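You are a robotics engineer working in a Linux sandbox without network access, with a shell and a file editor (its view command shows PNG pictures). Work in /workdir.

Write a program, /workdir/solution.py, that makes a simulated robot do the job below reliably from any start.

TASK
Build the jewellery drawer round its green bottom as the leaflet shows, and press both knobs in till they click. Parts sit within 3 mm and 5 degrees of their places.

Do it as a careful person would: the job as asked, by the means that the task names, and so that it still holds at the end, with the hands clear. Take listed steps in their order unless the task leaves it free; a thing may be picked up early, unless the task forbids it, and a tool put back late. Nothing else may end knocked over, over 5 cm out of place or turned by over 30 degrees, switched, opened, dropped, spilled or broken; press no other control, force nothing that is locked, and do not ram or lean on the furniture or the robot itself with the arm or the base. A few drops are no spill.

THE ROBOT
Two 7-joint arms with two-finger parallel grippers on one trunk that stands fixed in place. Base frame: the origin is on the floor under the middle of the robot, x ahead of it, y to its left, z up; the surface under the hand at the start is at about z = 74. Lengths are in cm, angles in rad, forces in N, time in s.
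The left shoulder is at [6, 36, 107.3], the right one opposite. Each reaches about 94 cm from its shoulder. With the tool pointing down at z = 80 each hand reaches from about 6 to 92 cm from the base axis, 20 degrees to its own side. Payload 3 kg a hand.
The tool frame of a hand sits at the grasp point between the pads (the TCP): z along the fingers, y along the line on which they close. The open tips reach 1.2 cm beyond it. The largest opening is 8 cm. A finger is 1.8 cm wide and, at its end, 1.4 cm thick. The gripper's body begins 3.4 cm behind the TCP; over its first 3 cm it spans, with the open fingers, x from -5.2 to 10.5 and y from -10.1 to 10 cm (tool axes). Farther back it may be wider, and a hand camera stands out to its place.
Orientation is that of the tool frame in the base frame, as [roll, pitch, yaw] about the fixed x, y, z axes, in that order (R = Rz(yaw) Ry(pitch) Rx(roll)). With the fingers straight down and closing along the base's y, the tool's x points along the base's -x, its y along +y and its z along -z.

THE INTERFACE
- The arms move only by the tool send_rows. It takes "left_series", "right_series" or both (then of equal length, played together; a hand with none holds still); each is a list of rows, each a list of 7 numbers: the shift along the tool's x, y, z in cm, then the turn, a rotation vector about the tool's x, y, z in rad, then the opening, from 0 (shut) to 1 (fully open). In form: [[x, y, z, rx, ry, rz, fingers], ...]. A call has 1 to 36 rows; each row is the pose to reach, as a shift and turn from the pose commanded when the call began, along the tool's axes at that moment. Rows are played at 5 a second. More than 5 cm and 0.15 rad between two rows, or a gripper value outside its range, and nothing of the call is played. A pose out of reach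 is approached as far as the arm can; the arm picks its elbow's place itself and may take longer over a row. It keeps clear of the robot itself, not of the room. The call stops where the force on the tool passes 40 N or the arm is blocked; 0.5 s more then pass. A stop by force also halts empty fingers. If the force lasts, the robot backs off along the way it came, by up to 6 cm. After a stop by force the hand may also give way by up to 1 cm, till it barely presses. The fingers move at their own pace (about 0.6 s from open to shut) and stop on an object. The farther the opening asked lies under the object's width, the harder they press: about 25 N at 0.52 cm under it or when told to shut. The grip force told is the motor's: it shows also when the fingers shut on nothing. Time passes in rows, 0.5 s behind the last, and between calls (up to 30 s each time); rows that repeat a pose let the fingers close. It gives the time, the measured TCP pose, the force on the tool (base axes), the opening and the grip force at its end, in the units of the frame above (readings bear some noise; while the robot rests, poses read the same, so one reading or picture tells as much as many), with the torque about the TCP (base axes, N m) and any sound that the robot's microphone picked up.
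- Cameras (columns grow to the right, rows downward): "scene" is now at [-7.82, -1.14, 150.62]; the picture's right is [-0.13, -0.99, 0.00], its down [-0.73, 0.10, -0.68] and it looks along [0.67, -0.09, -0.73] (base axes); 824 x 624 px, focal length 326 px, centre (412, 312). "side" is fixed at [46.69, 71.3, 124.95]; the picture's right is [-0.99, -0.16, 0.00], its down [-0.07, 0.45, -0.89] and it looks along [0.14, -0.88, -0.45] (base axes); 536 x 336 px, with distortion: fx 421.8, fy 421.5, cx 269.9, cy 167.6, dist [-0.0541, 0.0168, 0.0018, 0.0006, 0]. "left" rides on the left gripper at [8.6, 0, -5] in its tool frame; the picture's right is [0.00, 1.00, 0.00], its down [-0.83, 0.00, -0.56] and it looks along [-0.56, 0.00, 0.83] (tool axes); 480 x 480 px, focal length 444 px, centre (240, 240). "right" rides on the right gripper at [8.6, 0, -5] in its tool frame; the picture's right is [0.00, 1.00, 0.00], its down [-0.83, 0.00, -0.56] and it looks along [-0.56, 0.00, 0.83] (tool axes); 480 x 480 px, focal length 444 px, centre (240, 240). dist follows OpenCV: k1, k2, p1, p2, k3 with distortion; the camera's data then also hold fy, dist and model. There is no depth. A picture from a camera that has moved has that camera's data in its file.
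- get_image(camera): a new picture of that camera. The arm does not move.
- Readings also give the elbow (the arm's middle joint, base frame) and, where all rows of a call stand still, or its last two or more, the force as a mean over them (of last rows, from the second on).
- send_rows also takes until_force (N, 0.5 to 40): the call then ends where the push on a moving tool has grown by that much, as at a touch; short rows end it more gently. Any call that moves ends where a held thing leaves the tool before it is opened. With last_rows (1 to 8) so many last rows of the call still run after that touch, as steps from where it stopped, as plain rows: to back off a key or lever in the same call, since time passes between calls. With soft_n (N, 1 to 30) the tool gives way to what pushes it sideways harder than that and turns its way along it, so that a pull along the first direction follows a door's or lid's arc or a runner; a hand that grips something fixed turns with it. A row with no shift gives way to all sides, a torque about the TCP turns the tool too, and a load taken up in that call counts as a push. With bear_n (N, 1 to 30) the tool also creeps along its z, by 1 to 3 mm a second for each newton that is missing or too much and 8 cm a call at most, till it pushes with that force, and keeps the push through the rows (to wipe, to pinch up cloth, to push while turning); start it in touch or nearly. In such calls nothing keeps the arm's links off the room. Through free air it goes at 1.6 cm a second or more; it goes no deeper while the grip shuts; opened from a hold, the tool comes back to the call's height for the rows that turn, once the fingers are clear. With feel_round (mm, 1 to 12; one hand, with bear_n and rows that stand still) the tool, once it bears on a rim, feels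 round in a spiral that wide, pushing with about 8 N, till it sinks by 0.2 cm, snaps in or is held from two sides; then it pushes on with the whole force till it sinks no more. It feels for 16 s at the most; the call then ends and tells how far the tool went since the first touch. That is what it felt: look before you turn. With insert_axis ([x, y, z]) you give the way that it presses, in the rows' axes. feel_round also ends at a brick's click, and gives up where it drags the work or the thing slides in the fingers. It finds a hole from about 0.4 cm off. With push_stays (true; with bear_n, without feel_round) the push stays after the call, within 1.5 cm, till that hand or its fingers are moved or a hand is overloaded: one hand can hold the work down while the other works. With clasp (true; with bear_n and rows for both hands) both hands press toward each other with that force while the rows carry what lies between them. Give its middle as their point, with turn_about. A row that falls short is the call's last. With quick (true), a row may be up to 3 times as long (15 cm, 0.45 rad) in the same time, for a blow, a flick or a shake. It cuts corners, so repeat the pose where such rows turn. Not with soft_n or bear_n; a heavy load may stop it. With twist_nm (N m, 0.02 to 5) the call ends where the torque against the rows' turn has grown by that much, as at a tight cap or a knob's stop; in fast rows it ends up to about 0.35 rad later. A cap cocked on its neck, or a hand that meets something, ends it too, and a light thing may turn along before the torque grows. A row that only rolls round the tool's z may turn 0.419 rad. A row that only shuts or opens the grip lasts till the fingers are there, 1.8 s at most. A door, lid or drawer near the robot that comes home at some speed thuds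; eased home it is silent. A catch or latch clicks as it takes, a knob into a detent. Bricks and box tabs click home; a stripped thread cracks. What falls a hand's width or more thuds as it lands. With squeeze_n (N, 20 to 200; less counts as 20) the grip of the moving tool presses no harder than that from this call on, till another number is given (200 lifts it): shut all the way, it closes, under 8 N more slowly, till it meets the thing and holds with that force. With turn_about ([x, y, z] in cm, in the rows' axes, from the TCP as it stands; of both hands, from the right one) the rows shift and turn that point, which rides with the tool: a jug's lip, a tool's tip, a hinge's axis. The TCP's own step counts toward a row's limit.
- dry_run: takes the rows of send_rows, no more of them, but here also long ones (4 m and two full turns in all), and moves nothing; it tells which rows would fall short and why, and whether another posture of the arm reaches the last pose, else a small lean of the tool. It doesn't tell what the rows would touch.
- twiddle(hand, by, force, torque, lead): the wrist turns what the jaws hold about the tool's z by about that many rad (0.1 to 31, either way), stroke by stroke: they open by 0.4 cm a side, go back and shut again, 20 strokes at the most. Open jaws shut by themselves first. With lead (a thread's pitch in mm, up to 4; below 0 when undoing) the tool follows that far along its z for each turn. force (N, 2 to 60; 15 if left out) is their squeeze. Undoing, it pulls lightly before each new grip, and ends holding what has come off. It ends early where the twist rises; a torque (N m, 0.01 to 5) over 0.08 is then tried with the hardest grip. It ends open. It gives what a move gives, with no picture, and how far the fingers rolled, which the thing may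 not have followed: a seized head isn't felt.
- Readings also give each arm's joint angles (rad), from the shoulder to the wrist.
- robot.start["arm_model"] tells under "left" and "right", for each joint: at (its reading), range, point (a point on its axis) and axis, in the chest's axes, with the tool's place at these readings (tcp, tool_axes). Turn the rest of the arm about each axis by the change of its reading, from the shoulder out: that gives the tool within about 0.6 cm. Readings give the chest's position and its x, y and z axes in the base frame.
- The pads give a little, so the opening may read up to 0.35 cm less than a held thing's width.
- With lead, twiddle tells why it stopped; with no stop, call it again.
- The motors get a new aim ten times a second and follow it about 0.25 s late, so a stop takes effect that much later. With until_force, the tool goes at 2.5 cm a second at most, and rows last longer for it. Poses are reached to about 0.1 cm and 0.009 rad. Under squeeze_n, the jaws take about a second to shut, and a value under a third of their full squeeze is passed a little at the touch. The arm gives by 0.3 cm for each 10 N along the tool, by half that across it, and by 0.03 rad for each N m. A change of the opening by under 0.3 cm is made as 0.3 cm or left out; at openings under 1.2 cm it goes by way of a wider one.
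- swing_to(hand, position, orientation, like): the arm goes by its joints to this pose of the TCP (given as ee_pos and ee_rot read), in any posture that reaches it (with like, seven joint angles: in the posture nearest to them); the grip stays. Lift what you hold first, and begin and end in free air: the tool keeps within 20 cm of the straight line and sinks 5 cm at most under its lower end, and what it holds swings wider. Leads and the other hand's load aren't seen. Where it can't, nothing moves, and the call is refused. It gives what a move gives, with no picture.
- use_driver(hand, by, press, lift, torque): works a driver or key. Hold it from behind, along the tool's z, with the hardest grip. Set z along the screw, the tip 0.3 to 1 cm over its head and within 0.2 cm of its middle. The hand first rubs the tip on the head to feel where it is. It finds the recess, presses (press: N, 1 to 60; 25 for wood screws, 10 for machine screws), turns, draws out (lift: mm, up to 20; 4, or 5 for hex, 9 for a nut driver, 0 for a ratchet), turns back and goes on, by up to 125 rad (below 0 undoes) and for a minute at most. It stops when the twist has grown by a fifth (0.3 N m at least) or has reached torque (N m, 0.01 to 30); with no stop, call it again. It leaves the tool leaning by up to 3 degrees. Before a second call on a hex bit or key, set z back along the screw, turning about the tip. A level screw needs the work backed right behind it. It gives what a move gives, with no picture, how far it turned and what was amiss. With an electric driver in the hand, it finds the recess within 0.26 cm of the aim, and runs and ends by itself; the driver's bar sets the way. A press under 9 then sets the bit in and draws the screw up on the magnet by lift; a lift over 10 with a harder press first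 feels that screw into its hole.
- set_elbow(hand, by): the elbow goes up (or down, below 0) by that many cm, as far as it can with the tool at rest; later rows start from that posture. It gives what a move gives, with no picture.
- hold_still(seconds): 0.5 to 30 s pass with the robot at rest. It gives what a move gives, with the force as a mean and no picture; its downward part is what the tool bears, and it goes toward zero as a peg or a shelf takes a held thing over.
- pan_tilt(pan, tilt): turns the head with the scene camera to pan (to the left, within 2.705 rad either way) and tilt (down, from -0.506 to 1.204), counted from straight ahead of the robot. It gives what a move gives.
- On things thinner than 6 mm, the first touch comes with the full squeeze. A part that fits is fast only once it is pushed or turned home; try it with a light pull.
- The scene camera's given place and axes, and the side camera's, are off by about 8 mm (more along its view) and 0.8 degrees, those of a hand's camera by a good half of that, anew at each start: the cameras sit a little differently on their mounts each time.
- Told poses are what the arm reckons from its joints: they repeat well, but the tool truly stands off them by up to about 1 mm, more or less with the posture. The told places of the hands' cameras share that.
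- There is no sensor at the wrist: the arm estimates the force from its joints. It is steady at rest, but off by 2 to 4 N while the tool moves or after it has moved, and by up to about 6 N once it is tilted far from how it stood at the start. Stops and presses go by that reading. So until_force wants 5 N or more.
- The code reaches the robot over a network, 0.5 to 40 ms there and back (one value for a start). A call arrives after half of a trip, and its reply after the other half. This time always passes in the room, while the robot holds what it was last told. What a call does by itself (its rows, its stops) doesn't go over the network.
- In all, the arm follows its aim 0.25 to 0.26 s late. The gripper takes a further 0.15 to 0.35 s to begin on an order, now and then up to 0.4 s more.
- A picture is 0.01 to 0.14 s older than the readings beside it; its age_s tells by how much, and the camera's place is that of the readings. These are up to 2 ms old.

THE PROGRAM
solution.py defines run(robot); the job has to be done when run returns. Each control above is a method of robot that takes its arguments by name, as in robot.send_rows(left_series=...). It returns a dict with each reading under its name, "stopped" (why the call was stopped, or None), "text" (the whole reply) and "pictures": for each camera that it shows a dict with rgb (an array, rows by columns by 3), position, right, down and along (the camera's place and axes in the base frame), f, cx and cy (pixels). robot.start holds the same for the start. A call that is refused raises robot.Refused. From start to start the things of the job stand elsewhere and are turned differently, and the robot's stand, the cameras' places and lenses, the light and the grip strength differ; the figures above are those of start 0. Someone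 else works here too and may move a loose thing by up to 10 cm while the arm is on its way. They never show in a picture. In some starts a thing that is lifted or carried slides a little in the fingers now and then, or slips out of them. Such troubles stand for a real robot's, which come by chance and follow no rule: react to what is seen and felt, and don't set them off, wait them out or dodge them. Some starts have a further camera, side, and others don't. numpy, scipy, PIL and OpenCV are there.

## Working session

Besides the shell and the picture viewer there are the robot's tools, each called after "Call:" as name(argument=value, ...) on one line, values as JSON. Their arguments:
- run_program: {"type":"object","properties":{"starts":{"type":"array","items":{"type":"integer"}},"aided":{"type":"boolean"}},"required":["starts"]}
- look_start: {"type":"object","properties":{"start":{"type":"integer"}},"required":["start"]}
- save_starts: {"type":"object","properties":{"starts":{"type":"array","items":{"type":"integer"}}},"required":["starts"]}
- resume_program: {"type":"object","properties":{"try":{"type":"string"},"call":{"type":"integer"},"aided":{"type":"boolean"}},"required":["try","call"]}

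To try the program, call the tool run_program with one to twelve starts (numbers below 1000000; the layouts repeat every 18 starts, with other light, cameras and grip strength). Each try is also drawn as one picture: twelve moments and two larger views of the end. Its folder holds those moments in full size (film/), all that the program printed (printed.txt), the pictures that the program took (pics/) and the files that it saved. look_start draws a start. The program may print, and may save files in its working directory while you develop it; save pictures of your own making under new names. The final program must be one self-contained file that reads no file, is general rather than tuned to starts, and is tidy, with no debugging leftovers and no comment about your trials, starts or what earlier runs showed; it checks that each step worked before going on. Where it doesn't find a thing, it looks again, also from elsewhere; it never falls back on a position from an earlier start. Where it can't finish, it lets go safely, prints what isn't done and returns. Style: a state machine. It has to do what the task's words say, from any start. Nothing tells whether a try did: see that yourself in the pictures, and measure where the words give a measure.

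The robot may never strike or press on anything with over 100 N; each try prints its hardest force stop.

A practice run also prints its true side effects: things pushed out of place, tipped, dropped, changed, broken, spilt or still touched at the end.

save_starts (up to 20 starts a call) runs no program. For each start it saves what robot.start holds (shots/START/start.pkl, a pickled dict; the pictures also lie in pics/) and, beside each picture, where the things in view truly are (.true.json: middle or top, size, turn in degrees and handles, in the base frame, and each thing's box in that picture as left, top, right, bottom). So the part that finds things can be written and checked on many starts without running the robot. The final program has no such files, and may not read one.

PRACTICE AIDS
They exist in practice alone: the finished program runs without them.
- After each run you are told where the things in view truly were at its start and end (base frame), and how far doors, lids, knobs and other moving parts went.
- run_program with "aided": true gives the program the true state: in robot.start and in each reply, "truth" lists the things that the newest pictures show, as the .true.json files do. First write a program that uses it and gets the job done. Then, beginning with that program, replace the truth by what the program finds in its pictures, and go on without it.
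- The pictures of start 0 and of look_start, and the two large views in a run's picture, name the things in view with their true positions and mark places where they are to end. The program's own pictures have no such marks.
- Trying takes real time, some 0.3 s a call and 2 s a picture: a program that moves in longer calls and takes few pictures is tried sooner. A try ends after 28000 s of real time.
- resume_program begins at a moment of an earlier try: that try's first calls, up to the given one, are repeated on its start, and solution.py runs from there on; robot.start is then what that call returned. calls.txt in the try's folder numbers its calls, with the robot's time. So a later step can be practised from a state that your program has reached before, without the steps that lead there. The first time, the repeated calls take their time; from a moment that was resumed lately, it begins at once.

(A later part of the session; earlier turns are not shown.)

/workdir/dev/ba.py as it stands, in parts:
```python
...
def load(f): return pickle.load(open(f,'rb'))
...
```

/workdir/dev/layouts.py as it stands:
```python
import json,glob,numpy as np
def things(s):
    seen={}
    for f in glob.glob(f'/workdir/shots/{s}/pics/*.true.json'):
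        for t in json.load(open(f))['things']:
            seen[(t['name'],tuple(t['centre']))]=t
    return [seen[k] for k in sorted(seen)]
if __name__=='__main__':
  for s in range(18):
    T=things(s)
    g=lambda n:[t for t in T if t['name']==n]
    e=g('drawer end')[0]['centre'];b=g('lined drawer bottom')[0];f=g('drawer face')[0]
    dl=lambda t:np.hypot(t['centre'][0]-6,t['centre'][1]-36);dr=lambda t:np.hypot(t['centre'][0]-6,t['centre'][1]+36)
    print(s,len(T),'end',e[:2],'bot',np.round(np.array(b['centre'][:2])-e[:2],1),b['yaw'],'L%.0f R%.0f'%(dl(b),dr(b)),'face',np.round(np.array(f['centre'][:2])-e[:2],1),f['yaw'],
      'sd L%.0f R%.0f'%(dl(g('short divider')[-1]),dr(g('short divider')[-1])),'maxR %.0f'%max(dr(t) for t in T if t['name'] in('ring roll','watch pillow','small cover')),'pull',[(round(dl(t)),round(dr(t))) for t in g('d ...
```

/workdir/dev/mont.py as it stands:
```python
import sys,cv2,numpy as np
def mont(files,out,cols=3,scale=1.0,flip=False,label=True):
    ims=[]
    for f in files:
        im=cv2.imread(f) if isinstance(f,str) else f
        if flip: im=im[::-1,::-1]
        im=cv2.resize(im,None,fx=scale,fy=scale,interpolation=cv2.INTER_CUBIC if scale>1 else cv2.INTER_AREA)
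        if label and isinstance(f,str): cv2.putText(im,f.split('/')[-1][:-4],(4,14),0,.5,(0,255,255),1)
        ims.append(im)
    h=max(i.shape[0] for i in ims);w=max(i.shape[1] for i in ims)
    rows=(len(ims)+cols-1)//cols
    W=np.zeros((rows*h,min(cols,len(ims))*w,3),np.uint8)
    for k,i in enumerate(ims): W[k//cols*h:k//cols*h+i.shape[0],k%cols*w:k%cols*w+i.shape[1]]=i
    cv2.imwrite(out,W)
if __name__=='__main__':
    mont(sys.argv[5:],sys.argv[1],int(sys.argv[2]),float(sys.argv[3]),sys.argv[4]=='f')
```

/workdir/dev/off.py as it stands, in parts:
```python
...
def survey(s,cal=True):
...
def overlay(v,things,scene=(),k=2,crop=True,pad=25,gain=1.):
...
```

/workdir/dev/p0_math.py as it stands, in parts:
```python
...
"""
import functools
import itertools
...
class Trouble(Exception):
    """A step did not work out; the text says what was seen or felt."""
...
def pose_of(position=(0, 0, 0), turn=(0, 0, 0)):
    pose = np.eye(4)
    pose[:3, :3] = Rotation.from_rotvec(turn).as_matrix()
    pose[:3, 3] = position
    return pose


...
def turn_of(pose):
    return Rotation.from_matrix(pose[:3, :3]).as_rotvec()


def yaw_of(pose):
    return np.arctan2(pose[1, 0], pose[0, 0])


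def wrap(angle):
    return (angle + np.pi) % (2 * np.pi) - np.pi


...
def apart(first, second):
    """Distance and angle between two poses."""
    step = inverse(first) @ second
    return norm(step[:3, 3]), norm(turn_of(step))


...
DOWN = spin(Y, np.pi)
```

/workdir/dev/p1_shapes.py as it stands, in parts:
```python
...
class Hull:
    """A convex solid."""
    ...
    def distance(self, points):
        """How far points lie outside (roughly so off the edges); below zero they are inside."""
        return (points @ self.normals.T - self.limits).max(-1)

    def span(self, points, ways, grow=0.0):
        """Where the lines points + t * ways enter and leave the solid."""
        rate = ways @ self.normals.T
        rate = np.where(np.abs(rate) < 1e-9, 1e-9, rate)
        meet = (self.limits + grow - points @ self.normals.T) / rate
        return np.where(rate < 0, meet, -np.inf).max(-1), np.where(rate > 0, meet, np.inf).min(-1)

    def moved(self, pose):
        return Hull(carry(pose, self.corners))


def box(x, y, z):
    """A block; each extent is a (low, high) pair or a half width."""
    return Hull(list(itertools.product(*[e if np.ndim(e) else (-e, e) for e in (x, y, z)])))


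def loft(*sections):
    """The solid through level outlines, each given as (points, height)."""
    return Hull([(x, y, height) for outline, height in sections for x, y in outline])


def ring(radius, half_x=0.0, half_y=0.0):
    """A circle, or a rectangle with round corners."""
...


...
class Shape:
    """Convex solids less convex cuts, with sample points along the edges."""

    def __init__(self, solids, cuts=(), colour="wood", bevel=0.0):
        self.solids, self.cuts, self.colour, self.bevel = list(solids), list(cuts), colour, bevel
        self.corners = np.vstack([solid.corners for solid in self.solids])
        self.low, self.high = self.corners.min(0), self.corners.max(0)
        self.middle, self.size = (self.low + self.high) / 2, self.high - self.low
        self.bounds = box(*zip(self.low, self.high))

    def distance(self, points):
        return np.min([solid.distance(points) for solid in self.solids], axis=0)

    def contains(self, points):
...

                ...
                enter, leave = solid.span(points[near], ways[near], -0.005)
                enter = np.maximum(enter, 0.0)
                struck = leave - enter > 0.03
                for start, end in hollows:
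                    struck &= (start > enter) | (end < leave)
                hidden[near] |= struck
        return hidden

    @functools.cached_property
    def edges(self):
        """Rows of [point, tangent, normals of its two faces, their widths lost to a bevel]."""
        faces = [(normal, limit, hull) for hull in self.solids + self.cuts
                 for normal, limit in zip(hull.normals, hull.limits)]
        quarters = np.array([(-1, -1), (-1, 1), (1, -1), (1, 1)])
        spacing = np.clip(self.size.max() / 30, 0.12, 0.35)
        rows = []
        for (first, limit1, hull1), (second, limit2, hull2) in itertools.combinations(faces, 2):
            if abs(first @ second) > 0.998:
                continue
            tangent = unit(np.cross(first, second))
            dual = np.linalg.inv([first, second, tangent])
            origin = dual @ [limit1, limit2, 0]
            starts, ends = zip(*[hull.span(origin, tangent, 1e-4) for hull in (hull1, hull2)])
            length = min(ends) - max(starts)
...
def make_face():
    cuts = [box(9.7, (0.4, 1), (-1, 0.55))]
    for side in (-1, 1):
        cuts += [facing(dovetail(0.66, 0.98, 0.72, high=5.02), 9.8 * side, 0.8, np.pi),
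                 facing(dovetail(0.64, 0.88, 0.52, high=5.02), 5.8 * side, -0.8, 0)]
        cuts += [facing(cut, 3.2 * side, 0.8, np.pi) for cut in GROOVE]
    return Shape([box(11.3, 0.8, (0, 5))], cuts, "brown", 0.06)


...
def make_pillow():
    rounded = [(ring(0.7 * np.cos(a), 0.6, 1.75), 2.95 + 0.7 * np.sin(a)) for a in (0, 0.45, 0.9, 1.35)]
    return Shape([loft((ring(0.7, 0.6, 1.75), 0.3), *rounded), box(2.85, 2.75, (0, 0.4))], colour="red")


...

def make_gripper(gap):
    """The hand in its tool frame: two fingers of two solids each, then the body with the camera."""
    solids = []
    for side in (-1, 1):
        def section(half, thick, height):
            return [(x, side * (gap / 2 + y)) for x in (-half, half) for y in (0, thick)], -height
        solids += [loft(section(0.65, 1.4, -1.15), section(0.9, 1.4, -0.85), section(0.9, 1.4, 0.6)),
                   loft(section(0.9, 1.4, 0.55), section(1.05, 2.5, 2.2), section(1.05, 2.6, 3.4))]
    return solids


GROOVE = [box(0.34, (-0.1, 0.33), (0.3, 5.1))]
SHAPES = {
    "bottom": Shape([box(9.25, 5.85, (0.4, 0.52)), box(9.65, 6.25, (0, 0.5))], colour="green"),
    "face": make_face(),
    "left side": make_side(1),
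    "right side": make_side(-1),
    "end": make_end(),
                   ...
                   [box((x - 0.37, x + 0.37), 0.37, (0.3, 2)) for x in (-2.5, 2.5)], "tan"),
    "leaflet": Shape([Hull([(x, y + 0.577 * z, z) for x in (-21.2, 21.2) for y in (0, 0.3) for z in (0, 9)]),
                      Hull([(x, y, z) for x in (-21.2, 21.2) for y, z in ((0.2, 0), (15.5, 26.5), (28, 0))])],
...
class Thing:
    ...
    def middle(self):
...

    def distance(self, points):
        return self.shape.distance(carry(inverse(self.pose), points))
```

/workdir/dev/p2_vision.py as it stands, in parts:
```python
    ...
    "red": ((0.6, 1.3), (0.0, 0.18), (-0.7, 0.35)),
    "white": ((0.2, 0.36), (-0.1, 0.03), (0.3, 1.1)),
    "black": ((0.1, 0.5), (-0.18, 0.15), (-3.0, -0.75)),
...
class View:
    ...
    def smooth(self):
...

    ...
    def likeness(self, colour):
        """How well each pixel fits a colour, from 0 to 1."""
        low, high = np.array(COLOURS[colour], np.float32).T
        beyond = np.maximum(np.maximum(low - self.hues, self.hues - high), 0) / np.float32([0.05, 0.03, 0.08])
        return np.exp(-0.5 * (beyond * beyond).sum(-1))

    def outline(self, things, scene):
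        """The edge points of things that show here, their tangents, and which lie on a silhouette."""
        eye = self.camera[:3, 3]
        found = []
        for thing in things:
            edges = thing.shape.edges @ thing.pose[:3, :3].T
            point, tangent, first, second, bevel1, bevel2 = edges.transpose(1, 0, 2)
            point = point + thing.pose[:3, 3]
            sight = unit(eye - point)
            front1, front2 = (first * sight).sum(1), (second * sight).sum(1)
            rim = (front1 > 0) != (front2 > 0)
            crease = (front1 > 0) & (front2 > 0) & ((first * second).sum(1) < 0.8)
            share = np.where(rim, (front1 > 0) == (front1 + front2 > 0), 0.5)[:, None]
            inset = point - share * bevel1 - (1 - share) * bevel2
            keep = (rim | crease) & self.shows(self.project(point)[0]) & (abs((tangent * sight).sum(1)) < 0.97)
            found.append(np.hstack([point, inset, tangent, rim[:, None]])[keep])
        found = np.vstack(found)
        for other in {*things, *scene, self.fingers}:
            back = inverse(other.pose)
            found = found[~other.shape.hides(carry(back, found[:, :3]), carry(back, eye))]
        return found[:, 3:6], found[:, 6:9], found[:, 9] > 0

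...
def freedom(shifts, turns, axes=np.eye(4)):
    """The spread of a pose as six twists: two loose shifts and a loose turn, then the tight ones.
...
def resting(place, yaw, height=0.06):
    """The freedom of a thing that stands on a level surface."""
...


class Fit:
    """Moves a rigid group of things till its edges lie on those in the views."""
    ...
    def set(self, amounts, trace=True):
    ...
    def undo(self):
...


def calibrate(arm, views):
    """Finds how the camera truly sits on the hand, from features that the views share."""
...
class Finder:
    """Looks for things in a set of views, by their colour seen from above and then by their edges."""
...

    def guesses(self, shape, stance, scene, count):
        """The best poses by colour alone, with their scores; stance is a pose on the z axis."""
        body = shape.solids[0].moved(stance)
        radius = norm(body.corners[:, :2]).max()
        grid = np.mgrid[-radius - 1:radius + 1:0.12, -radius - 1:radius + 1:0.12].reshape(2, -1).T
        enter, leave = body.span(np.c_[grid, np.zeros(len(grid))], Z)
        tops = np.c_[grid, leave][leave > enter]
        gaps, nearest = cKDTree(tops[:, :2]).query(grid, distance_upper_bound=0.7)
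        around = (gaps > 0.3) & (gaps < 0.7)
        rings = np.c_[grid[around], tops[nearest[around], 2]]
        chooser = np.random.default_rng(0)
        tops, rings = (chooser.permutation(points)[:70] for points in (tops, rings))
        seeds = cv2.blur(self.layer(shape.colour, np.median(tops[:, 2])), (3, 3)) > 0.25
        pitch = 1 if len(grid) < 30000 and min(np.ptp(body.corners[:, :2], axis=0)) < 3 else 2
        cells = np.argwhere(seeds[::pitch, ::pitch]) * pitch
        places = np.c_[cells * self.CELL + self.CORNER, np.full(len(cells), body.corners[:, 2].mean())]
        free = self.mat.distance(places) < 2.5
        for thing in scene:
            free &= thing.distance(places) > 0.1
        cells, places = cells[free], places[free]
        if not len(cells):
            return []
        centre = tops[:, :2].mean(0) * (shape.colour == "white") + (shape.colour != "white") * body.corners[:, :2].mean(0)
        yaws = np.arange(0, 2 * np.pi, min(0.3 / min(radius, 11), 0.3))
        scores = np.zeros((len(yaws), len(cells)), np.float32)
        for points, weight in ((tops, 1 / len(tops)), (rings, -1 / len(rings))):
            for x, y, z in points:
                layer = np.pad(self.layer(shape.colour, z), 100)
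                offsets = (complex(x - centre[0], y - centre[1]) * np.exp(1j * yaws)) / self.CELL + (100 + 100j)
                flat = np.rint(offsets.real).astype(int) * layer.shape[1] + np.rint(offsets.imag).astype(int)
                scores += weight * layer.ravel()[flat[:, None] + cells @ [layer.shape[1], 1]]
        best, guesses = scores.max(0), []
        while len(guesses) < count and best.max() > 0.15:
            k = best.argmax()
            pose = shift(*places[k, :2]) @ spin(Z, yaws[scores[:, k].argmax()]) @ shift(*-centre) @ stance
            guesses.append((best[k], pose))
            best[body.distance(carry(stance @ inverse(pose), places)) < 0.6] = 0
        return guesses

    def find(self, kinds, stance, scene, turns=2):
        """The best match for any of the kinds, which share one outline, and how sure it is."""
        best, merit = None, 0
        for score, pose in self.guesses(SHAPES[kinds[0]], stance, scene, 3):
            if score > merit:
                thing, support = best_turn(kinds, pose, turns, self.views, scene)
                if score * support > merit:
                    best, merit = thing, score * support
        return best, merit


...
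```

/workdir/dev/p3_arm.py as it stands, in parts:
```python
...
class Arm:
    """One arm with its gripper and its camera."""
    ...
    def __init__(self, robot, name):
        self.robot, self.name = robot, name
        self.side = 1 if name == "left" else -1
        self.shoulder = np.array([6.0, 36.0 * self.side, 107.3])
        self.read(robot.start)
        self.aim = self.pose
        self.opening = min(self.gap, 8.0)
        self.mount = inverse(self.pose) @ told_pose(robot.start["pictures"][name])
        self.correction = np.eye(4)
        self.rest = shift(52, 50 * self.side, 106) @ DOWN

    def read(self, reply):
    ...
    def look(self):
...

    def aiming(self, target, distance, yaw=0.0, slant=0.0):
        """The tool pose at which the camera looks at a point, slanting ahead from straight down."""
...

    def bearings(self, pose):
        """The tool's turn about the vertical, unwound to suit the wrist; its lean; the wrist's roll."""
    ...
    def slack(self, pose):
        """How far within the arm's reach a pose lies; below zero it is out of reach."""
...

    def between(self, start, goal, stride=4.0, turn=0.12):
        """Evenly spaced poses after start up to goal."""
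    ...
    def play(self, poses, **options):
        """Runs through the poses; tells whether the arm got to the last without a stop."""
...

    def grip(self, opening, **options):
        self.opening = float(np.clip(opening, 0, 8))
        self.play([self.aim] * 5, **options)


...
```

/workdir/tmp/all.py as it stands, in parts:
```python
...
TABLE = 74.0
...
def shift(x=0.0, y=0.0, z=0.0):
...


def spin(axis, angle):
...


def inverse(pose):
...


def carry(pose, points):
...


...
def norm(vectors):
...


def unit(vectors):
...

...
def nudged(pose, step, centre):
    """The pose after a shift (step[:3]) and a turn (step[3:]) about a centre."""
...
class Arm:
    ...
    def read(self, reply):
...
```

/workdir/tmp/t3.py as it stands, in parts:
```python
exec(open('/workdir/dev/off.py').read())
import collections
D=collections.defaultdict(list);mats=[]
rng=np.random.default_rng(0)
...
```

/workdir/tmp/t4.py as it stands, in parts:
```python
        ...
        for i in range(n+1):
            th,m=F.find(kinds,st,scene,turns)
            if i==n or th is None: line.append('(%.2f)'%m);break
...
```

View /workdir/tmp/m.png

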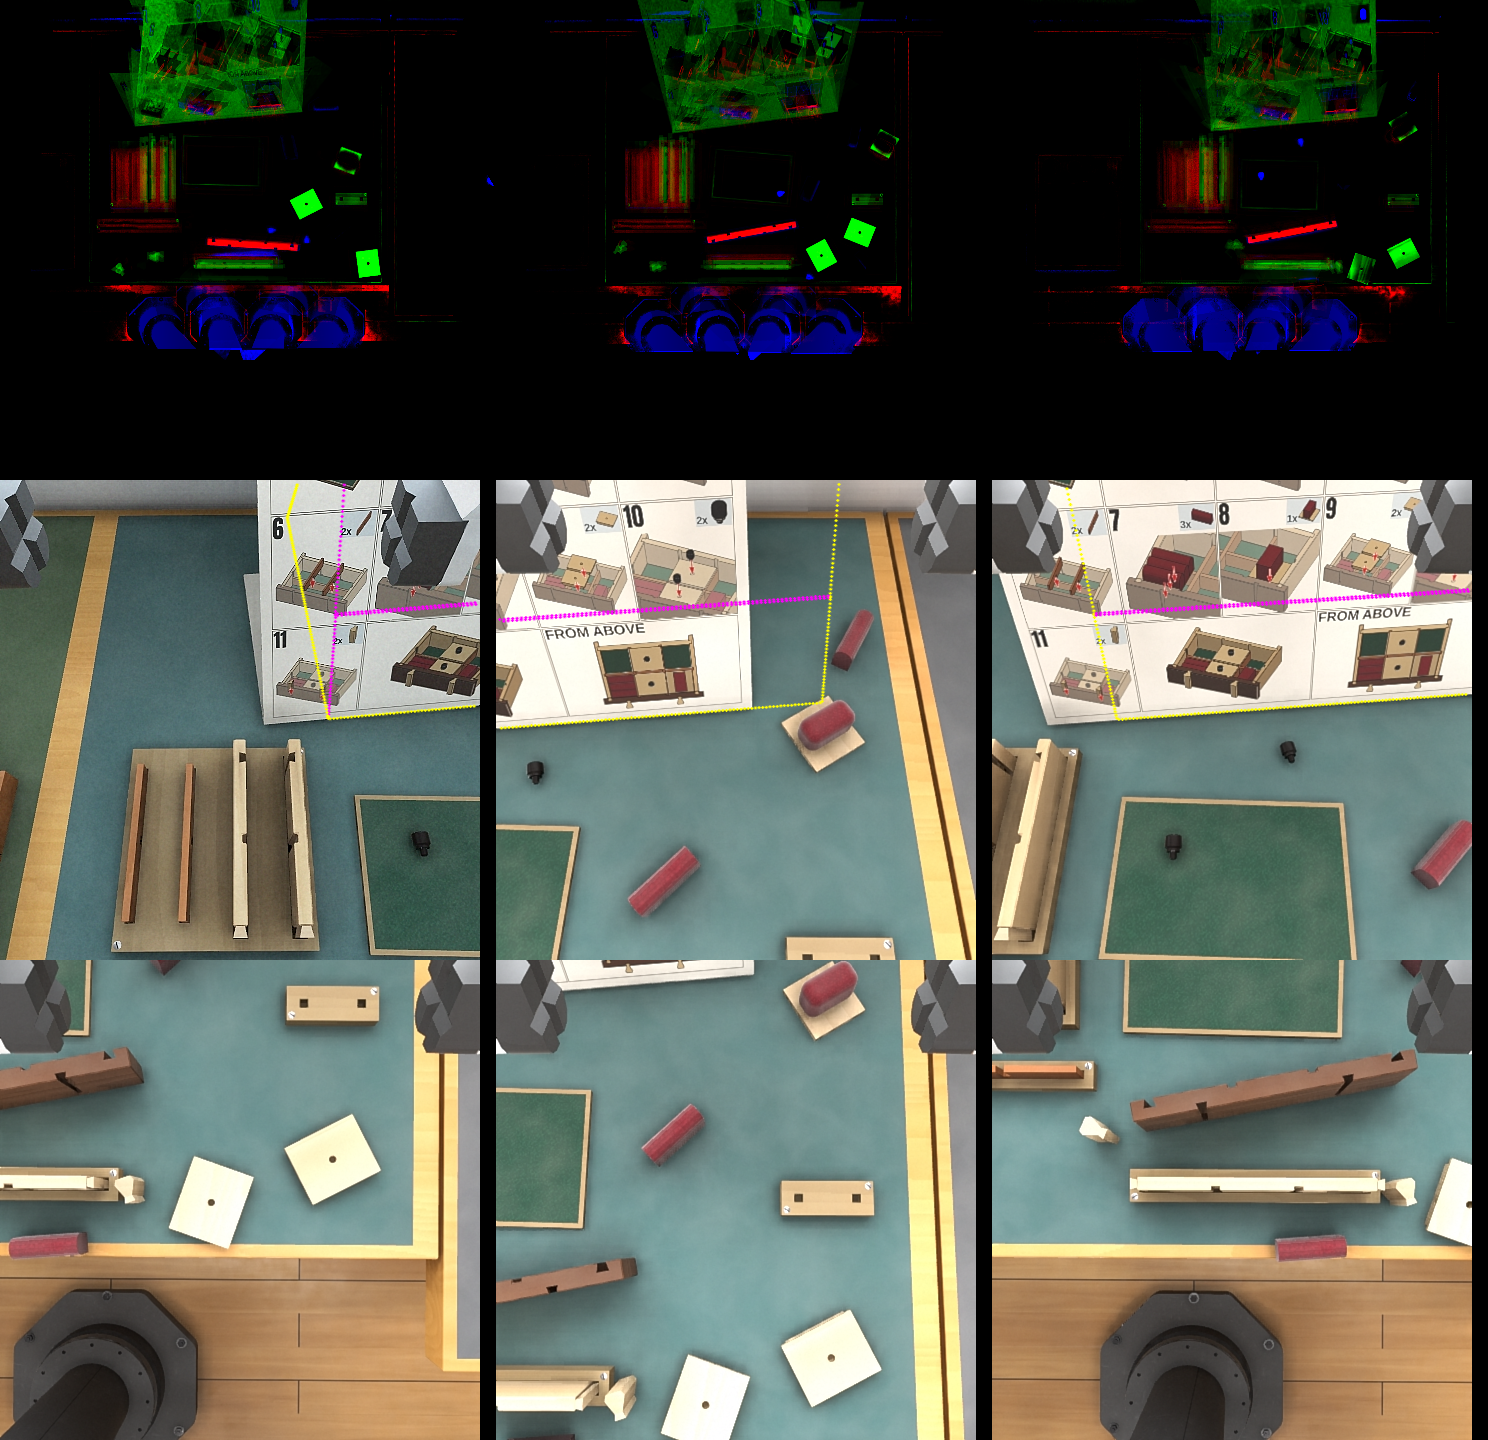

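```bash
cd /workdir && python3 - <<'E'
s=open('dev/p1_shapes.py').read()
s=s.replace('''    """Convex solids less convex cuts, with sample points along the edges."""

    def __init__(self, solids, cuts=(), colour="wood", bevel=0.0):
        self.solids, self.cuts, self.colour, self.bevel = list(solids), list(cuts), colour, bevel
''','''    """Convex solids less convex cuts; painted names the solids that have the colour, if not all."""

    def __init__(self, solids, cuts=(), colour="wood", bevel=0.0, painted=None):
        self.solids, self.cuts, self.colour, self.bevel = list(solids), list(cuts), colour, bevel
        self.painted = painted or self.solids
''')
s=s.replace('''    return Shape([loft((ring(0.7, 0.6, 1.75), 0.3), *rounded), box(2.85, 2.75, (0, 0.4))], colour="red")
''','''    cushion = loft((ring(0.7, 0.6, 1.75), 0.3), *rounded)
    return Shape([cushion, box(2.85, 2.75, (0, 0.4))], colour="red", painted=[cushion])


def make_bottom():
    felt = box(9.25, 5.85, (0.4, 0.52))
    return Shape([felt, box(9.65, 6.25, (0, 0.5))], colour="green", painted=[felt])


def make_leaflet():
    def prism(*section):
        return Hull([(x, y, z) for x in (-21.2, 21.2) for y, z in section])
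    return Shape([prism((0, 0), (15.2, 26.4), (26, 0))], colour="white",
                 painted=[prism((0, 0), (4, 7), (4, 0))])
''')
i=s.index('    "leaflet": Shape(');j=s.index('}\n',i)
s=s[:i]+'    "leaflet": make_leaflet(),\n'+s[j:]
s=s.replace('''Shape([box(9.25, 5.85, (0.4, 0.52)), box(9.65, 6.25, (0, 0.5))], colour="green"),''','make_bottom(),')
s=s.replace('''    return Shape([box(11.3, 0.8, (0, 5))], cuts, "brown", 0.06)''','''    return Shape([box(11.3, 0.8, (0, 5))], cuts, "brown", 0.08)''')
s=s.replace('''        return self.shape.distance(carry(inverse(self.pose), points))
''','''        return self.shape.distance(carry(inverse(self.pose), points))

    def overlap(self, other):
        """The share of this thing that lies inside another."""
        return np.mean(other.distance(carry(self.pose, self.shape.filling)) < 0)
''')
s=s.replace('''    @functools.cached_property
    def edges(self):''','''    @functools.cached_property
    def filling(self):
        """Points spread through the inside."""
        points = np.random.default_rng(0).uniform(self.low, self.high, (400, 3))
        return points[self.contains(points)]

    @functools.cached_property
    def edges(self):''')
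open('dev/p1_shapes.py','w').write(s)
s=open('dev/p2_vision.py').read()
s=s.replace('''        return np.exp(-0.5 * (beyond * beyond).sum(-1))
''','''        burnt_out = (self.smooth[..., 1] > 238) & (high[2] > 1)
        return np.maximum(np.exp(-0.5 * (beyond * beyond).sum(-1)), burnt_out)
''')
i=s.index('    def guesses(');j=s.index('    def find(self')
s=s[:i]+'''    def guesses(self, shape, stance, scene, count):
        """The best poses by colour alone, with their scores; the stance tells the way up and the height."""
        tops, rings, centre = top_view(shape, stance)
        level = np.median(tops[:, 2])
        pitch = 1 if np.ptp(tops[:, :2], axis=0).min() < 3 else 2
        seeds = cv2.blur(self.layer(shape.colour, level), (3, 3)) > 0.25
        cells = np.argwhere(seeds[::pitch, ::pitch]) * pitch
        places = np.c_[cells * self.CELL + self.CORNER, np.full(len(cells), level - 0.15)]
        free = self.mat.distance(places) < 2.5
        for thing in scene:
            free &= thing.distance(places) > 0
        cells, places = cells[free], places[free]
        yaws = np.arange(0, 2 * np.pi, np.clip(0.3 / norm(tops[:, :2]).max(), 0.025, 0.3))
        scores = np.zeros((len(yaws), len(cells)), np.float32)
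        for points, weight in ((tops, 1 / len(tops)), (rings, -1 / len(rings))):
            for x, y, z in points:
                layer = np.pad(self.layer(shape.colour, z), 100)
                offsets = complex(x, y) * np.exp(1j * yaws) / self.CELL + (100 + 100j)
                flat = np.rint(offsets.real).astype(int) * layer.shape[1] + np.rint(offsets.imag).astype(int)
                scores += weight * layer.ravel()[flat[:, None] + cells @ [layer.shape[1], 1]]
        best, guesses = scores.max(0), []
        while len(guesses) < count and best.max(initial=0) > 0.15:
            k = best.argmax()
            pose = shift(*places[k, :2]) @ spin(Z, yaws[scores[:, k].argmax()]) @ shift(*-centre) @ stance
            guesses.append((best[k], pose))
            best[shape.distance(carry(inverse(pose), places)) < 0.6] = 0
        return guesses

    def find(self, kinds, stance, scene):
        """The best match for any of the kinds, which share one outline, and how sure it is."""
        best, merit = None, 0
        for score, pose in self.guesses(SHAPES[kinds[0]], stance, scene, 3):
            if score > merit:
                thing, support = best_turn(kinds, pose, self.views, scene)
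                if score * support > merit and all(thing.overlap(other) < 0.3 for other in scene):
                    best, merit = thing, score * support
        return best, merit


def top_view(shape, stance):
    """Points on a shape's coloured top and in a ring round it, about their centre; that centre."""
    solids = [solid.moved(stance) for solid in shape.painted]
    corners = np.vstack([solid.corners[:, :2] for solid in solids])
    low, high = corners.min(0), corners.max(0)
    grid = np.mgrid[low[0] - 1:high[0] + 1:0.11, low[1] - 1:high[1] + 1:0.11].reshape(2, -1).T
    spans = [solid.span(np.c_[grid, np.zeros(len(grid))], Z) for solid in solids]
    heights = np.max([np.where(leave > enter, leave, 0) for enter, leave in spans], axis=0)
    tops = np.c_[grid, heights][heights > 0]
    gaps, nearest = cKDTree(tops[:, :2]).query(grid, distance_upper_bound=0.7)
    around = (gaps > 0.3) & (gaps < 0.7)
    centre, chooser, chosen = (low + high) / 2, np.random.default_rng(0), []
    for points in (tops, np.c_[grid[around], tops[nearest[around], 2]]):
        points = points - [*centre, 0]
        odds = 0.1 + (norm(points[:, :2]) / norm(points[:, :2]).max()) ** 8
        chosen.append(chooser.choice(points, 70, p=odds / odds.sum()))
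    return *chosen, centre


def best_turn(kinds, pose, views, scene):
    """Fits the kinds at the turns that look alike; gives the best thing and its edges' support."""
    turns = {"face": 2, "end": 2, "left side": 2, "right side": 2, "pull": 9, "knob": 9}.get(kinds[0], 1)
    fits = []
    for kind, k in itertools.product(kinds, range(turns)):
        shape = SHAPES[kind]
        thing = Thing(kind, nudged(pose, np.r_[0, 0, 0, 2 * np.pi * k / turns * Z], carry(pose, shape.middle)))
        spread = resting(0.2, min(0.5 / shape.size.max(), 0.2), 0.1)
        length = thing.pose[:3, shape.size.argmax()] * [1, 1, 0]
        if norm(length) > 0.5:
            spread[:3, :2] = np.c_[unit(length) * max(0.2, shape.size.max() / 40), np.cross(Z, unit(length)) * 0.2]
        fits.append(Fit([thing], views, spread, scene))
    best = max(fits, key=lambda fit: fit.support)
    return best.things[0], best.support

'''
open('dev/p2_vision.py','w').write(s)
s=open('tmp/t4.py').read().replace("scene,turns)","scene)")
open('tmp/t4.py','w').write(s)
E
export OMP_NUM_THREADS=1 OPENBLAS_NUM_THREADS=1; python3 tmp/t4.py 0 19 20 22 24 > tmp/a.txt & python3 tmp/t4.py 25 28 29 31 33 > tmp/b.txt; wait; cat tmp/a.txt tmp/b.txt | tr ';' '\n' | grep -E "BAD|leaf|0\.[0-3][0-9]( |$)|\(0\.[3-9]" | tr '\n' ';'
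```

```text
0 33s [ 46. -48. 112. -48. 112.  24.  46.  24.] leaflet 0.23 [86.5 -9.4 74.2] -91; pillow 0.32;19 34s [ 41. -28. 108. -28. 108.  44.  41.  44.] leaflet 0.11 [102.1  -5.2  74. ] -87; (0.31);20 33s [ 51. -38. 112. -38. 112.  34.  51.  34.] leaflet 0.16 [99.4 -8.  74.2] -95; (0.32);22 32s [ 36.  39.  36. -33. 103. -33. 103.  39.] leaflet 0.26 [103.3 -25.6  74.1] -90; (0.32); (0.30); knob 0.39 [ 59.8 -18.4  74.7] 173;24 31s [ 46. -43. 112. -43. 112.  29.  46.  29.] leaflet 0.27 [86.6 -7.5 74.2] -81; (0.33);25 29s [ 36. -48. 103. -48. 103.  24.  36.  24.] leaflet 0.28 [75.5 -4.8 74.4] -90; (0.43);28 33s [ 41. -33. 108. -33. 108.  40.  41.  40.] leaflet 0.18 [111.3 -34.4  74. ] 90; (0.36); (0.32); roll 0.10 BAD 1.44 0.66;29 32s [ 41. -38. 108. -38. 108.  34.  41.  34.] leaflet 0.10 [102.4  -8.1  74.1] -96;31 34s [ 36. -43. 103. -43. 103.  29.  36.  29.] leaflet 0.14 [102.4 -29.7  74.1] -90;33 32s [ 41. -48. 108. -48. 108.  24.  41.  24.] leaflet 0.17 [101.3 -14.   74. ] -91; (0.34); knob 0.14 [ 83.6 -10.9  74.8] -164;
```

```bash
cd /workdir && python3 - <<'E'
s=open('dev/p2_vision.py').read()
s=s.replace('''    for points in (tops, np.c_[grid[around], tops[nearest[around], 2]]):
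''','''    rings = np.c_[grid[around], tops[nearest[around], 2]]
    for points in (tops, rings[shape.distance(carry(inverse(stance), rings)) > 0]):
''')
s=s.replace('"white": ((0.2, 0.36), (-0.1, 0.03), (0.3, 1.1))','"white": ((0.18, 0.36), (-0.1, 0.04), (0.0, 1.1))')
s=s.replace('''                thing, support = best_turn(kinds, pose, self.views, scene)
''','''                under = [*carry(pose, SHAPES[kinds[0]].middle)[:2], TABLE + 0.25]
                if any(other.kind == "bottom" and other.distance(under) < 0 for other in scene):
                    pose = shift(z=0.5) @ pose
                thing, support = best_turn(kinds, pose, self.views, scene)
''')
open('dev/p2_vision.py','w').write(s)
E
export OMP_NUM_THREADS=1 OPENBLAS_NUM_THREADS=1; python3 tmp/t4.py 0 19 20 22 24 > tmp/a.txt & python3 tmp/t4.py 25 28 29 31 33 > tmp/b.txt; wait; cat tmp/a.txt tmp/b.txt | tr ';' '\n' | grep -E "BAD|leaf|0\.[0-3][0-9]( |$)|\(0\.[3-9]" | tr '\n' ';'
cat > tmp/t5.py <<'E'
exec(open('/workdir/dev/off.py').read())
ims=[]
for s,ks in ((33,(3,12,18)),(20,(3,12,18))):
  V,arms=survey(s);sc=[Thing(*x) for x in pickle.load(open(f'tmp/scene{s}.pkl','rb'))]
  for k in ks: ims.append(overlay(V[k],sc[:1],sc,k=.8,crop=False)[::-1,::-1])
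mont(ims,'tmp/m.png',3,1)
E
python3 tmp/t5.py
```

```text
0 33s [ 46. -48. 112. -48. 112.  24.  46.  24.] leaflet 0.32 [86.5 -9.4 74.2] -91; pillow 0.32;19 32s [ 41. -28. 108. -28. 108.  44.  41.  44.] leaflet 0.38 [79.6  1.  74.5] -86; (0.31);20 32s [ 51. -38. 112. -38. 112.  34.  51.  34.] leaflet 0.34 [92.2 -7.  74.7] -95; (0.32);22 31s [ 36.  39.  36. -33. 103. -33. 103.  39.] leaflet 0.39 [75.8  6.6 74.5] -93; (0.32); (0.30); knob 0.39 [ 59.8 -18.4  74.7] 173;24 32s [ 46. -43. 112. -43. 112.  29.  46.  29.] leaflet 0.48 [86.7 -7.7 74.3] -80; (0.33);25 30s [ 36. -48. 103. -48. 103.  24.  36.  24.] leaflet 0.35 [75.5 -4.7 74.4] -90;28 33s [ 41. -33. 108. -33. 108.  40.  41.  40.] leaflet 0.20 [111.3 -34.4  74.1] 90; (0.36); (0.32); roll 0.10 BAD 1.44 0.66;29 29s [ 41. -38. 108. -38. 108.  34.  41.  34.] leaflet 0.51 [81.4 -3.2 74.5] -82;31 32s [ 36. -43. 103. -43. 103.  29.  36.  29.] leaflet 0.38 [75.6 -6.5 74.5] -94;33 30s [ 41. -48. 108. -48. 108.  24.  41.  24.] leaflet 0.39 [ 80.9 -13.8  74.4] -85; (0.35);
```

View /workdir/tmp/m.png

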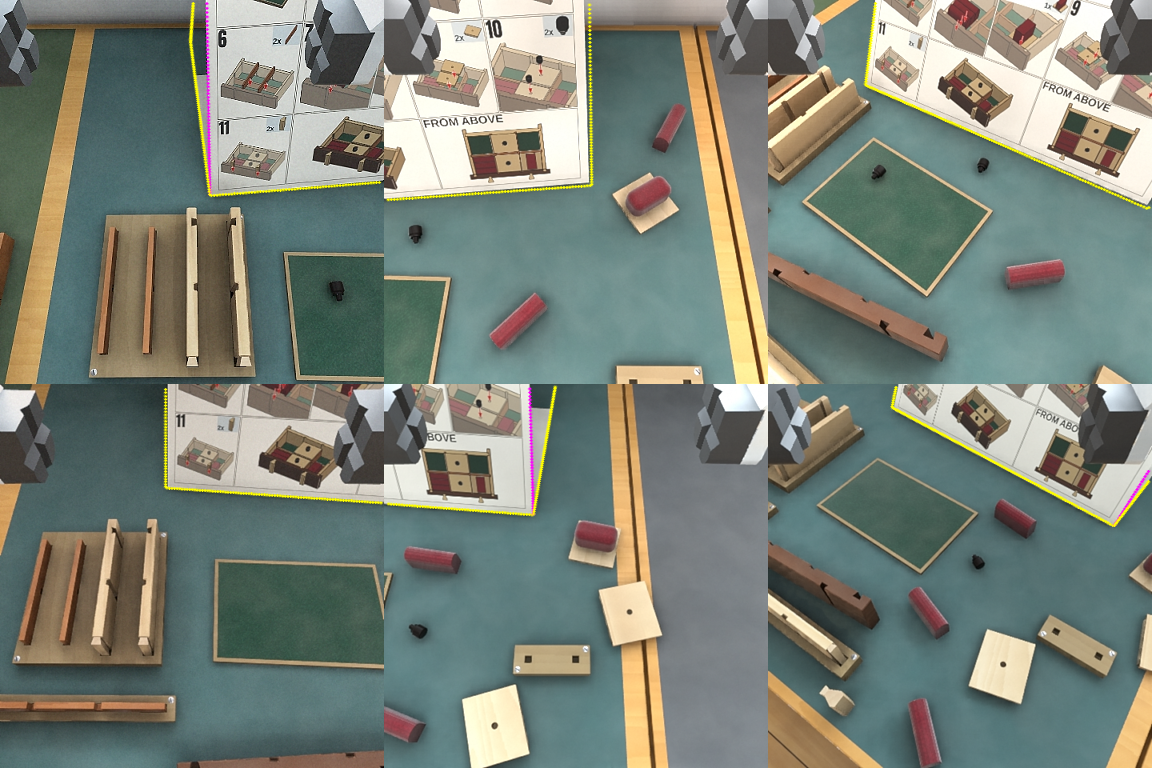

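```bash
cd /workdir && python3 - <<'E'
s=open('dev/p2_vision.py').read()
s=s.replace("free = self.mat.distance(places) < 2.5","free = self.mat.distance(places) < (3.5 if shape.size.max() < 30 else -10)")
open('dev/p2_vision.py','w').write(s)
s=open('dev/p1_shapes.py').read()
i=s.index('def make_gripper');j=s.index('GROOVE = ')
s=s[:i]+'''def make_fingers(gap):
    """The fingers in the tool frame, two solids each."""
    def section(side, half, thick, depth):
        return [(x, side * (gap / 2 + y)) for x in (-half, half) for y in (0, thick)], depth
    return [loft(*[section(side, *size) for size in sizes]) for side in (-1, 1)
            for sizes in ([(0.65, 1.4, 1.15), (0.9, 1.4, 0.85), (0.9, 1.4, -0.6)],
                          [(0.9, 1.4, -0.55), (1.05, 2.5, -2.2), (1.05, 2.6, -3.4)])]


def wire(solids, spacing):
    """Points along all lines between the corners of each solid."""
    lines = [np.linspace(a, b, 2 + int(norm(b - a) / spacing))
             for solid in solids for a, b in itertools.combinations(solid.corners, 2)]
    points = np.vstack(lines)
    return points[np.unique(np.rint(points * 2 / spacing), axis=0, return_index=True)[1]]


@functools.lru_cache(maxsize=None)
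def hand_points(gap):
    """Points all over the hand in the tool frame, and the room that each of them needs."""
    body = [Hull([(s * x, y, -h) for s in (-1, 1) for x, h in ((1.85, 3.4), (2.3, 4.5), (2.3, 10.5))
                  for y in (-10.2, 10.2)]),
            Hull([(x, y, -h) for x, h in ((9.4, 4.9), (10.6, 6.5), (7, 4.9), (2, 6), (2, 9), (9, 8.5))
                  for y in (-1.4, 1.4)]),
            box((-5.2, -2), 1.6, (-8, -4.5))]
    wrist = [box(4.5, 4.5, (-14, -10)), box(6, 6, (-28, -14))]
    groups = [wire(make_fingers(gap), 0.35), wire(body, 0.9), wire(wrist, 2.5)]
    return np.vstack(groups), np.repeat([0.08, 0.35, 1.0], [len(group) for group in groups])


'''+s[j:]
s=s.replace('''    @functools.cached_property
    def filling(self):''','''    @functools.cached_property
    def skin(self):
        """Points spread over the bounding block."""
        return wire([self.bounds], 0.7)

    @functools.cached_property
    def filling(self):''')
s+='''
def room(points, scene, margins=0.0):
    """The least distance from points to the things of a scene, less each point's margin."""
    least = 4.0
    margins = np.broadcast_to(margins, len(points))
    for thing in scene:
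        local = carry(inverse(thing.pose), points)
        near = (abs(local - thing.shape.middle) - thing.shape.size / 2).max(1) - margins < least
        if near.any():
            least = min(least, (thing.shape.distance(local[near]) - margins[near]).min())
    return least


def hand_room(tool, gap, scene):
    """How much room the hand has to spare at a pose; below zero it would touch something."""
    points, margins = hand_points(round(min(gap, 8), 1))
    points = carry(tool, points)
    return min(room(points, scene, margins), (points[:, 2] - margins).min() - TABLE)

'''
open('dev/p1_shapes.py','w').write(s)
s=open('dev/p2_vision.py').read()
s=s.replace("make_gripper","make_fingers")
open('dev/p2_vision.py','w').write(s)
s=open('dev/p3_arm.py').read()
s=s.replace('''        self.correction = np.eye(4)
''','''        self.correction = np.eye(4)
        self.mat = np.log([87, 116, 117])
''')
s=s.replace('''    def grip(self, opening, **options):
        self.opening = float(np.clip(opening, 0, 8))
        self.play([self.aim] * 5, **options)
''','''    def go(self, *goals, **options):
        """A move through free air, which must not be cut short."""
        if not self.move(*goals, **options):
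            raise Trouble(f"the {self.name} arm was stopped: {self.reply['stopped'] or 'out of reach'}")

    def feel(self, goal, force=7, stride=0.2):
        """A slow move that ends at a touch; tells whether there was one."""
        return not self.move(goal, stride=stride, until_force=force)

    def trim(self):
        """Lets the next move make up for half of the present error, other than in height."""
        error = self.pose @ inverse(self.aim)
        step = np.r_[(self.pose[:3, 3] - self.aim[:3, 3]) * [1, 1, 0], turn_of(error)]
        self.aim = nudged(self.aim, 0.55 * step, self.aim[:3, 3])

    def settle(self, goal, points):
        """Goes to a pose and corrects till the points (tool frame) are level with their places."""
        self.go(goal, stride=0.6)
        for _ in range(5):
            if norm((carry(self.pose, points) - carry(goal, points))[:, :2]).max() < 0.04:
                break
            self.trim()
            self.go(goal)

    def grip(self, opening, **options):
        self.opening = float(np.clip(opening, 0, 8))
        self.play([self.aim] * 6, **options)
''')
open('dev/p3_arm.py','w').write(s)
E
cat > dev/p4_plan.py <<'E'
# ------------------------------------------------------------------------------------ the leaflet

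@dataclass
class Step:
    """One part's place in the drawer: u runs along the face, v from front to back.

    mates name the parts that guide it, each with a point (u, v) and the ways in which it guides.
    entry is the height over its seat at which the part first meets another, release the height at
    which the fingers have to let go, dodge a shift that keeps it off a wall on the way in.
    """
    name: str
    kind: str
    place: tuple
    mates: list
    entry: float
    release: float = 0.0
    dodge: tuple = (0, 0)
    hold: int = 0
    press: float = 0.0


def leaflet_steps():
    sides = (("left", -1), ("right", 1))

    def walls(u, v, left, right, front, back):
        return ([(name, u, v + d, "u") for name in (left, right) for d in (-2, 2)]
                + [(name, u + d, v, "v") for name in (front, back) for d in (-2, 2)])

    steps = [Step("face", "face", (0, -6.7, 0), [("bottom", u, -6, "uv") for u in (-9, 9)], 1.0, dodge=(0, -0.25))]
    for (name, s), guide in zip(sides, ("face", "left side")):
        mates = [("face", 9.8 * s, -6.3, "uv"), (guide, 9.8 * s, 6.4, "u"), ("bottom", 9.8 * s, 6.4, "u")]
        steps.append(Step(f"{name} side", f"{name} side", (9.8 * s, 0.7, 0), mates, 5.0, dodge=(0, 0.12)))
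    steps += [Step("end", "end", (0, 6.4, 0), [(f"{n} side", 9.6 * s, 6.4, "uv") for n, s in sides], 5.0),
              Step("long divider", "long divider", (0, 0, 0.5),
                   [(f"{n} side", 9.5 * s, 0, "uv") for n, s in sides], 4.5)]
    for name, s in sides:
        mates = [("face", 3.2 * s, -6, "uv"), ("end", 3.2 * s, 6, "uv"), ("long divider", 3.2 * s, 0, "u")]
        steps.append(Step(f"{name} divider", "short divider", (3.2 * s, 0, 0.5), mates, 4.5))
    for name, v, front, back, release, dodge, hold in (
            ("back roll", -1.25, "long divider", "long divider", 1.35, (0.2, 0), 0),
            ("middle roll", -3.1, "back roll", "face", 1.55, (0.2, 0), 0),
            ("front roll", -4.95, "face", "face", 2.45, (0.2, 0.2), 1)):
        mates = walls(-6.4, v, "left side", "left divider", front, back)
        steps.append(Step(name, "roll", (-6.4, v, 0.5), mates, 4.5, release, dodge, hold))
    steps.append(Step("pillow", "pillow", (6.4, -3.1, 0.5),
                      walls(6.4, -3.1, "right divider", "right side", "face", "long divider"), 4.5, 0.9, (-0.2, 0.2)))
    for name, s, wall in (("front", -1, "face"), ("back", 1, "end")):
        mates = walls(0, 3.1 * s, "left divider", "right divider", wall, "long divider")
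        steps.append(Step(f"{name} cover", "cover", (0, 3.1 * s, 2.4), mates, 2.6, 0.35, (0, -0.2 * s)))
    for name, s in (("front", -1), ("back", 1)):
        mates = [(f"{name} cover", u, 3.1 * s, "uv") for u in (-2, 2)]
        steps.append(Step(f"{name} knob", "knob", (0, 3.1 * s, 2.8), mates, 0.6, press=30))
    for name, s in sides:
        mates = [("face", 5.8 * s + d, -7.3, "uv") for d in (-2, 2)]
        steps.append(Step(f"{name} pull", "pull", (5.8 * s, -8.0, 0.8), mates, 4.2, 1.2, (0, -0.1), press=20))
    return steps


STEPS = leaflet_steps()
PLACES = {"bottom": np.eye(4), **{step.name: shift(*step.place) for step in STEPS}}

STANDING, RACKED = shift(z=TABLE), shift(z=TABLE + 0.3)
LYING = shift(z=TABLE + 0.65) @ spin(Y, np.pi / 2) @ shift(z=-1.425)
KIT = [  # what looks alike, how many there are, how it rests
    (["leaflet"], 1, STANDING), (["bottom"], 1, STANDING), (["face"], 1, STANDING), (["end"], 1, RACKED),
    (["left side", "right side"], 2, RACKED), (["long divider"], 1, RACKED), (["short divider"], 2, RACKED),
    (["pillow"], 1, STANDING), (["roll"], 3, STANDING), (["cover"], 2, STANDING), (["stand"], 1, STANDING),
    (["pull"], 2, STANDING), (["knob"], 2, LYING)]
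RACKS = [(["end"], 1.5), (["long divider"], 1.1), (["left side", "right side", "short divider"], 1.2)]
LIKE_TURNED = {"long divider": 2, "short divider": 2, "roll": 2, "pillow": 2, "cover": 2, "knob": 8}

ALONG_X, ALONG_Y = np.pi / 2, 0.0
HOLDS = {  # where the fingertips go, the way they close, the width between them
    "face": [((0, 0, 3.2), ALONG_Y, 1.6)],
    "left side": [((0, -2.0, 3.2), ALONG_X, 1.0)],
    "right side": [((0, -2.0, 3.2), ALONG_X, 1.0)],
    "end": [((0, 0, 3.2), ALONG_Y, 1.0)],
    "long divider": [((0, 0, 1.15), ALONG_Y, 0.6)],
    "short divider": [((0, 1.6, 1.15), ALONG_X, 0.6)],
    "roll": [((0, 0, 1.35), ALONG_Y, 1.8), ((0, 0, 2.2), ALONG_X, 5.7)],
    "pillow": [((0, 0, 2.3), ALONG_X, 2.6), ((0, 0, 2.0), ALONG_Y, 4.9)],
    "cover": [((0, 0, 0.45), ALONG_X, 6.6), ((0, 0, 0.3), ALONG_Y, 5.5)],
    "knob": [((0, 0, 0.95), ALONG_Y, 1.3)],
    "pull": [((0, 0, 3.15), ALONG_Y, 2.0), ((0, -0.5, 2.8), ALONG_X, 1.6)],
}


# --------------------------------------------------------------------------------------- planning

@dataclass
class Grip:
    """The tool's pose in a thing's frame."""
    tool: np.ndarray
    width: float
    cost: float = 0.0
    opening: float = 8.0


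@dataclass
class Seat:
    """Where a carried thing goes: a pose beside the anchors, which are looked at again on the way."""
    locate: callable
    anchors: list = field(default_factory=list)
    entry: float = 0.5
    release: float = 0.0
    dodge: tuple = (0, 0, 0)
    step: Step = None
    rests: np.ndarray = field(default_factory=lambda: np.eye(4))


@dataclass
class Move:
    thing: Thing
    arm: Arm
    grip: Grip
    seat: Seat


def upright(thing):
    return thing.pose[2, 2] > 0.95


def upright_grips(thing, holds=None):
    """Grips from above, straight or leaning about the line on which the fingers close."""
    options = HOLDS[thing.kind]
    turns = np.arange(8) * np.pi / 4 if thing.kind == "knob" else (0, np.pi)
    for index, turn, lean in itertools.product(holds or range(len(options)), turns,
                                               (0, -0.15, 0.15, -0.3, 0.3, -0.45, 0.45, 0.6)):
        tips, across, width = options[index]
        tool = (pose_of(tips + 0.6 * abs(np.sin(lean)) * Z) @ spin(Z, across + turn) @ spin(Y, lean)
                @ DOWN @ shift(z=-1.2))
        tail_hidden = thing.kind.endswith("side") and tool[1, 0] > 0
        yield Grip(tool, width, 4 * abs(lean) + index + 1.5 * tail_hidden)


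def lying_grips(leans):
    """Grips across the head of a lying knob; a lean above zero lifts the camera's side."""
    for lean in leans:
        turn = 0.0 if lean >= 0 else np.pi
        tool = spin(Z, turn) @ spin(Y, lean) @ DOWN
        tips = carry(tool, [(x, 0, z) for x in (-1, 1) for x, z in ((0.65 * x, 1.15), (0.9 * x, 0.85))])
        tool = shift(z=TABLE + 0.13 - tips[:, 2].min()) @ tool
        yield Grip(inverse(LYING) @ tool, 1.3)


def free_opening(thing, grip, scene):
    """The widest useful opening with which the hand gets to a grip and up again, or None."""
    tool = thing.pose @ grip.tool
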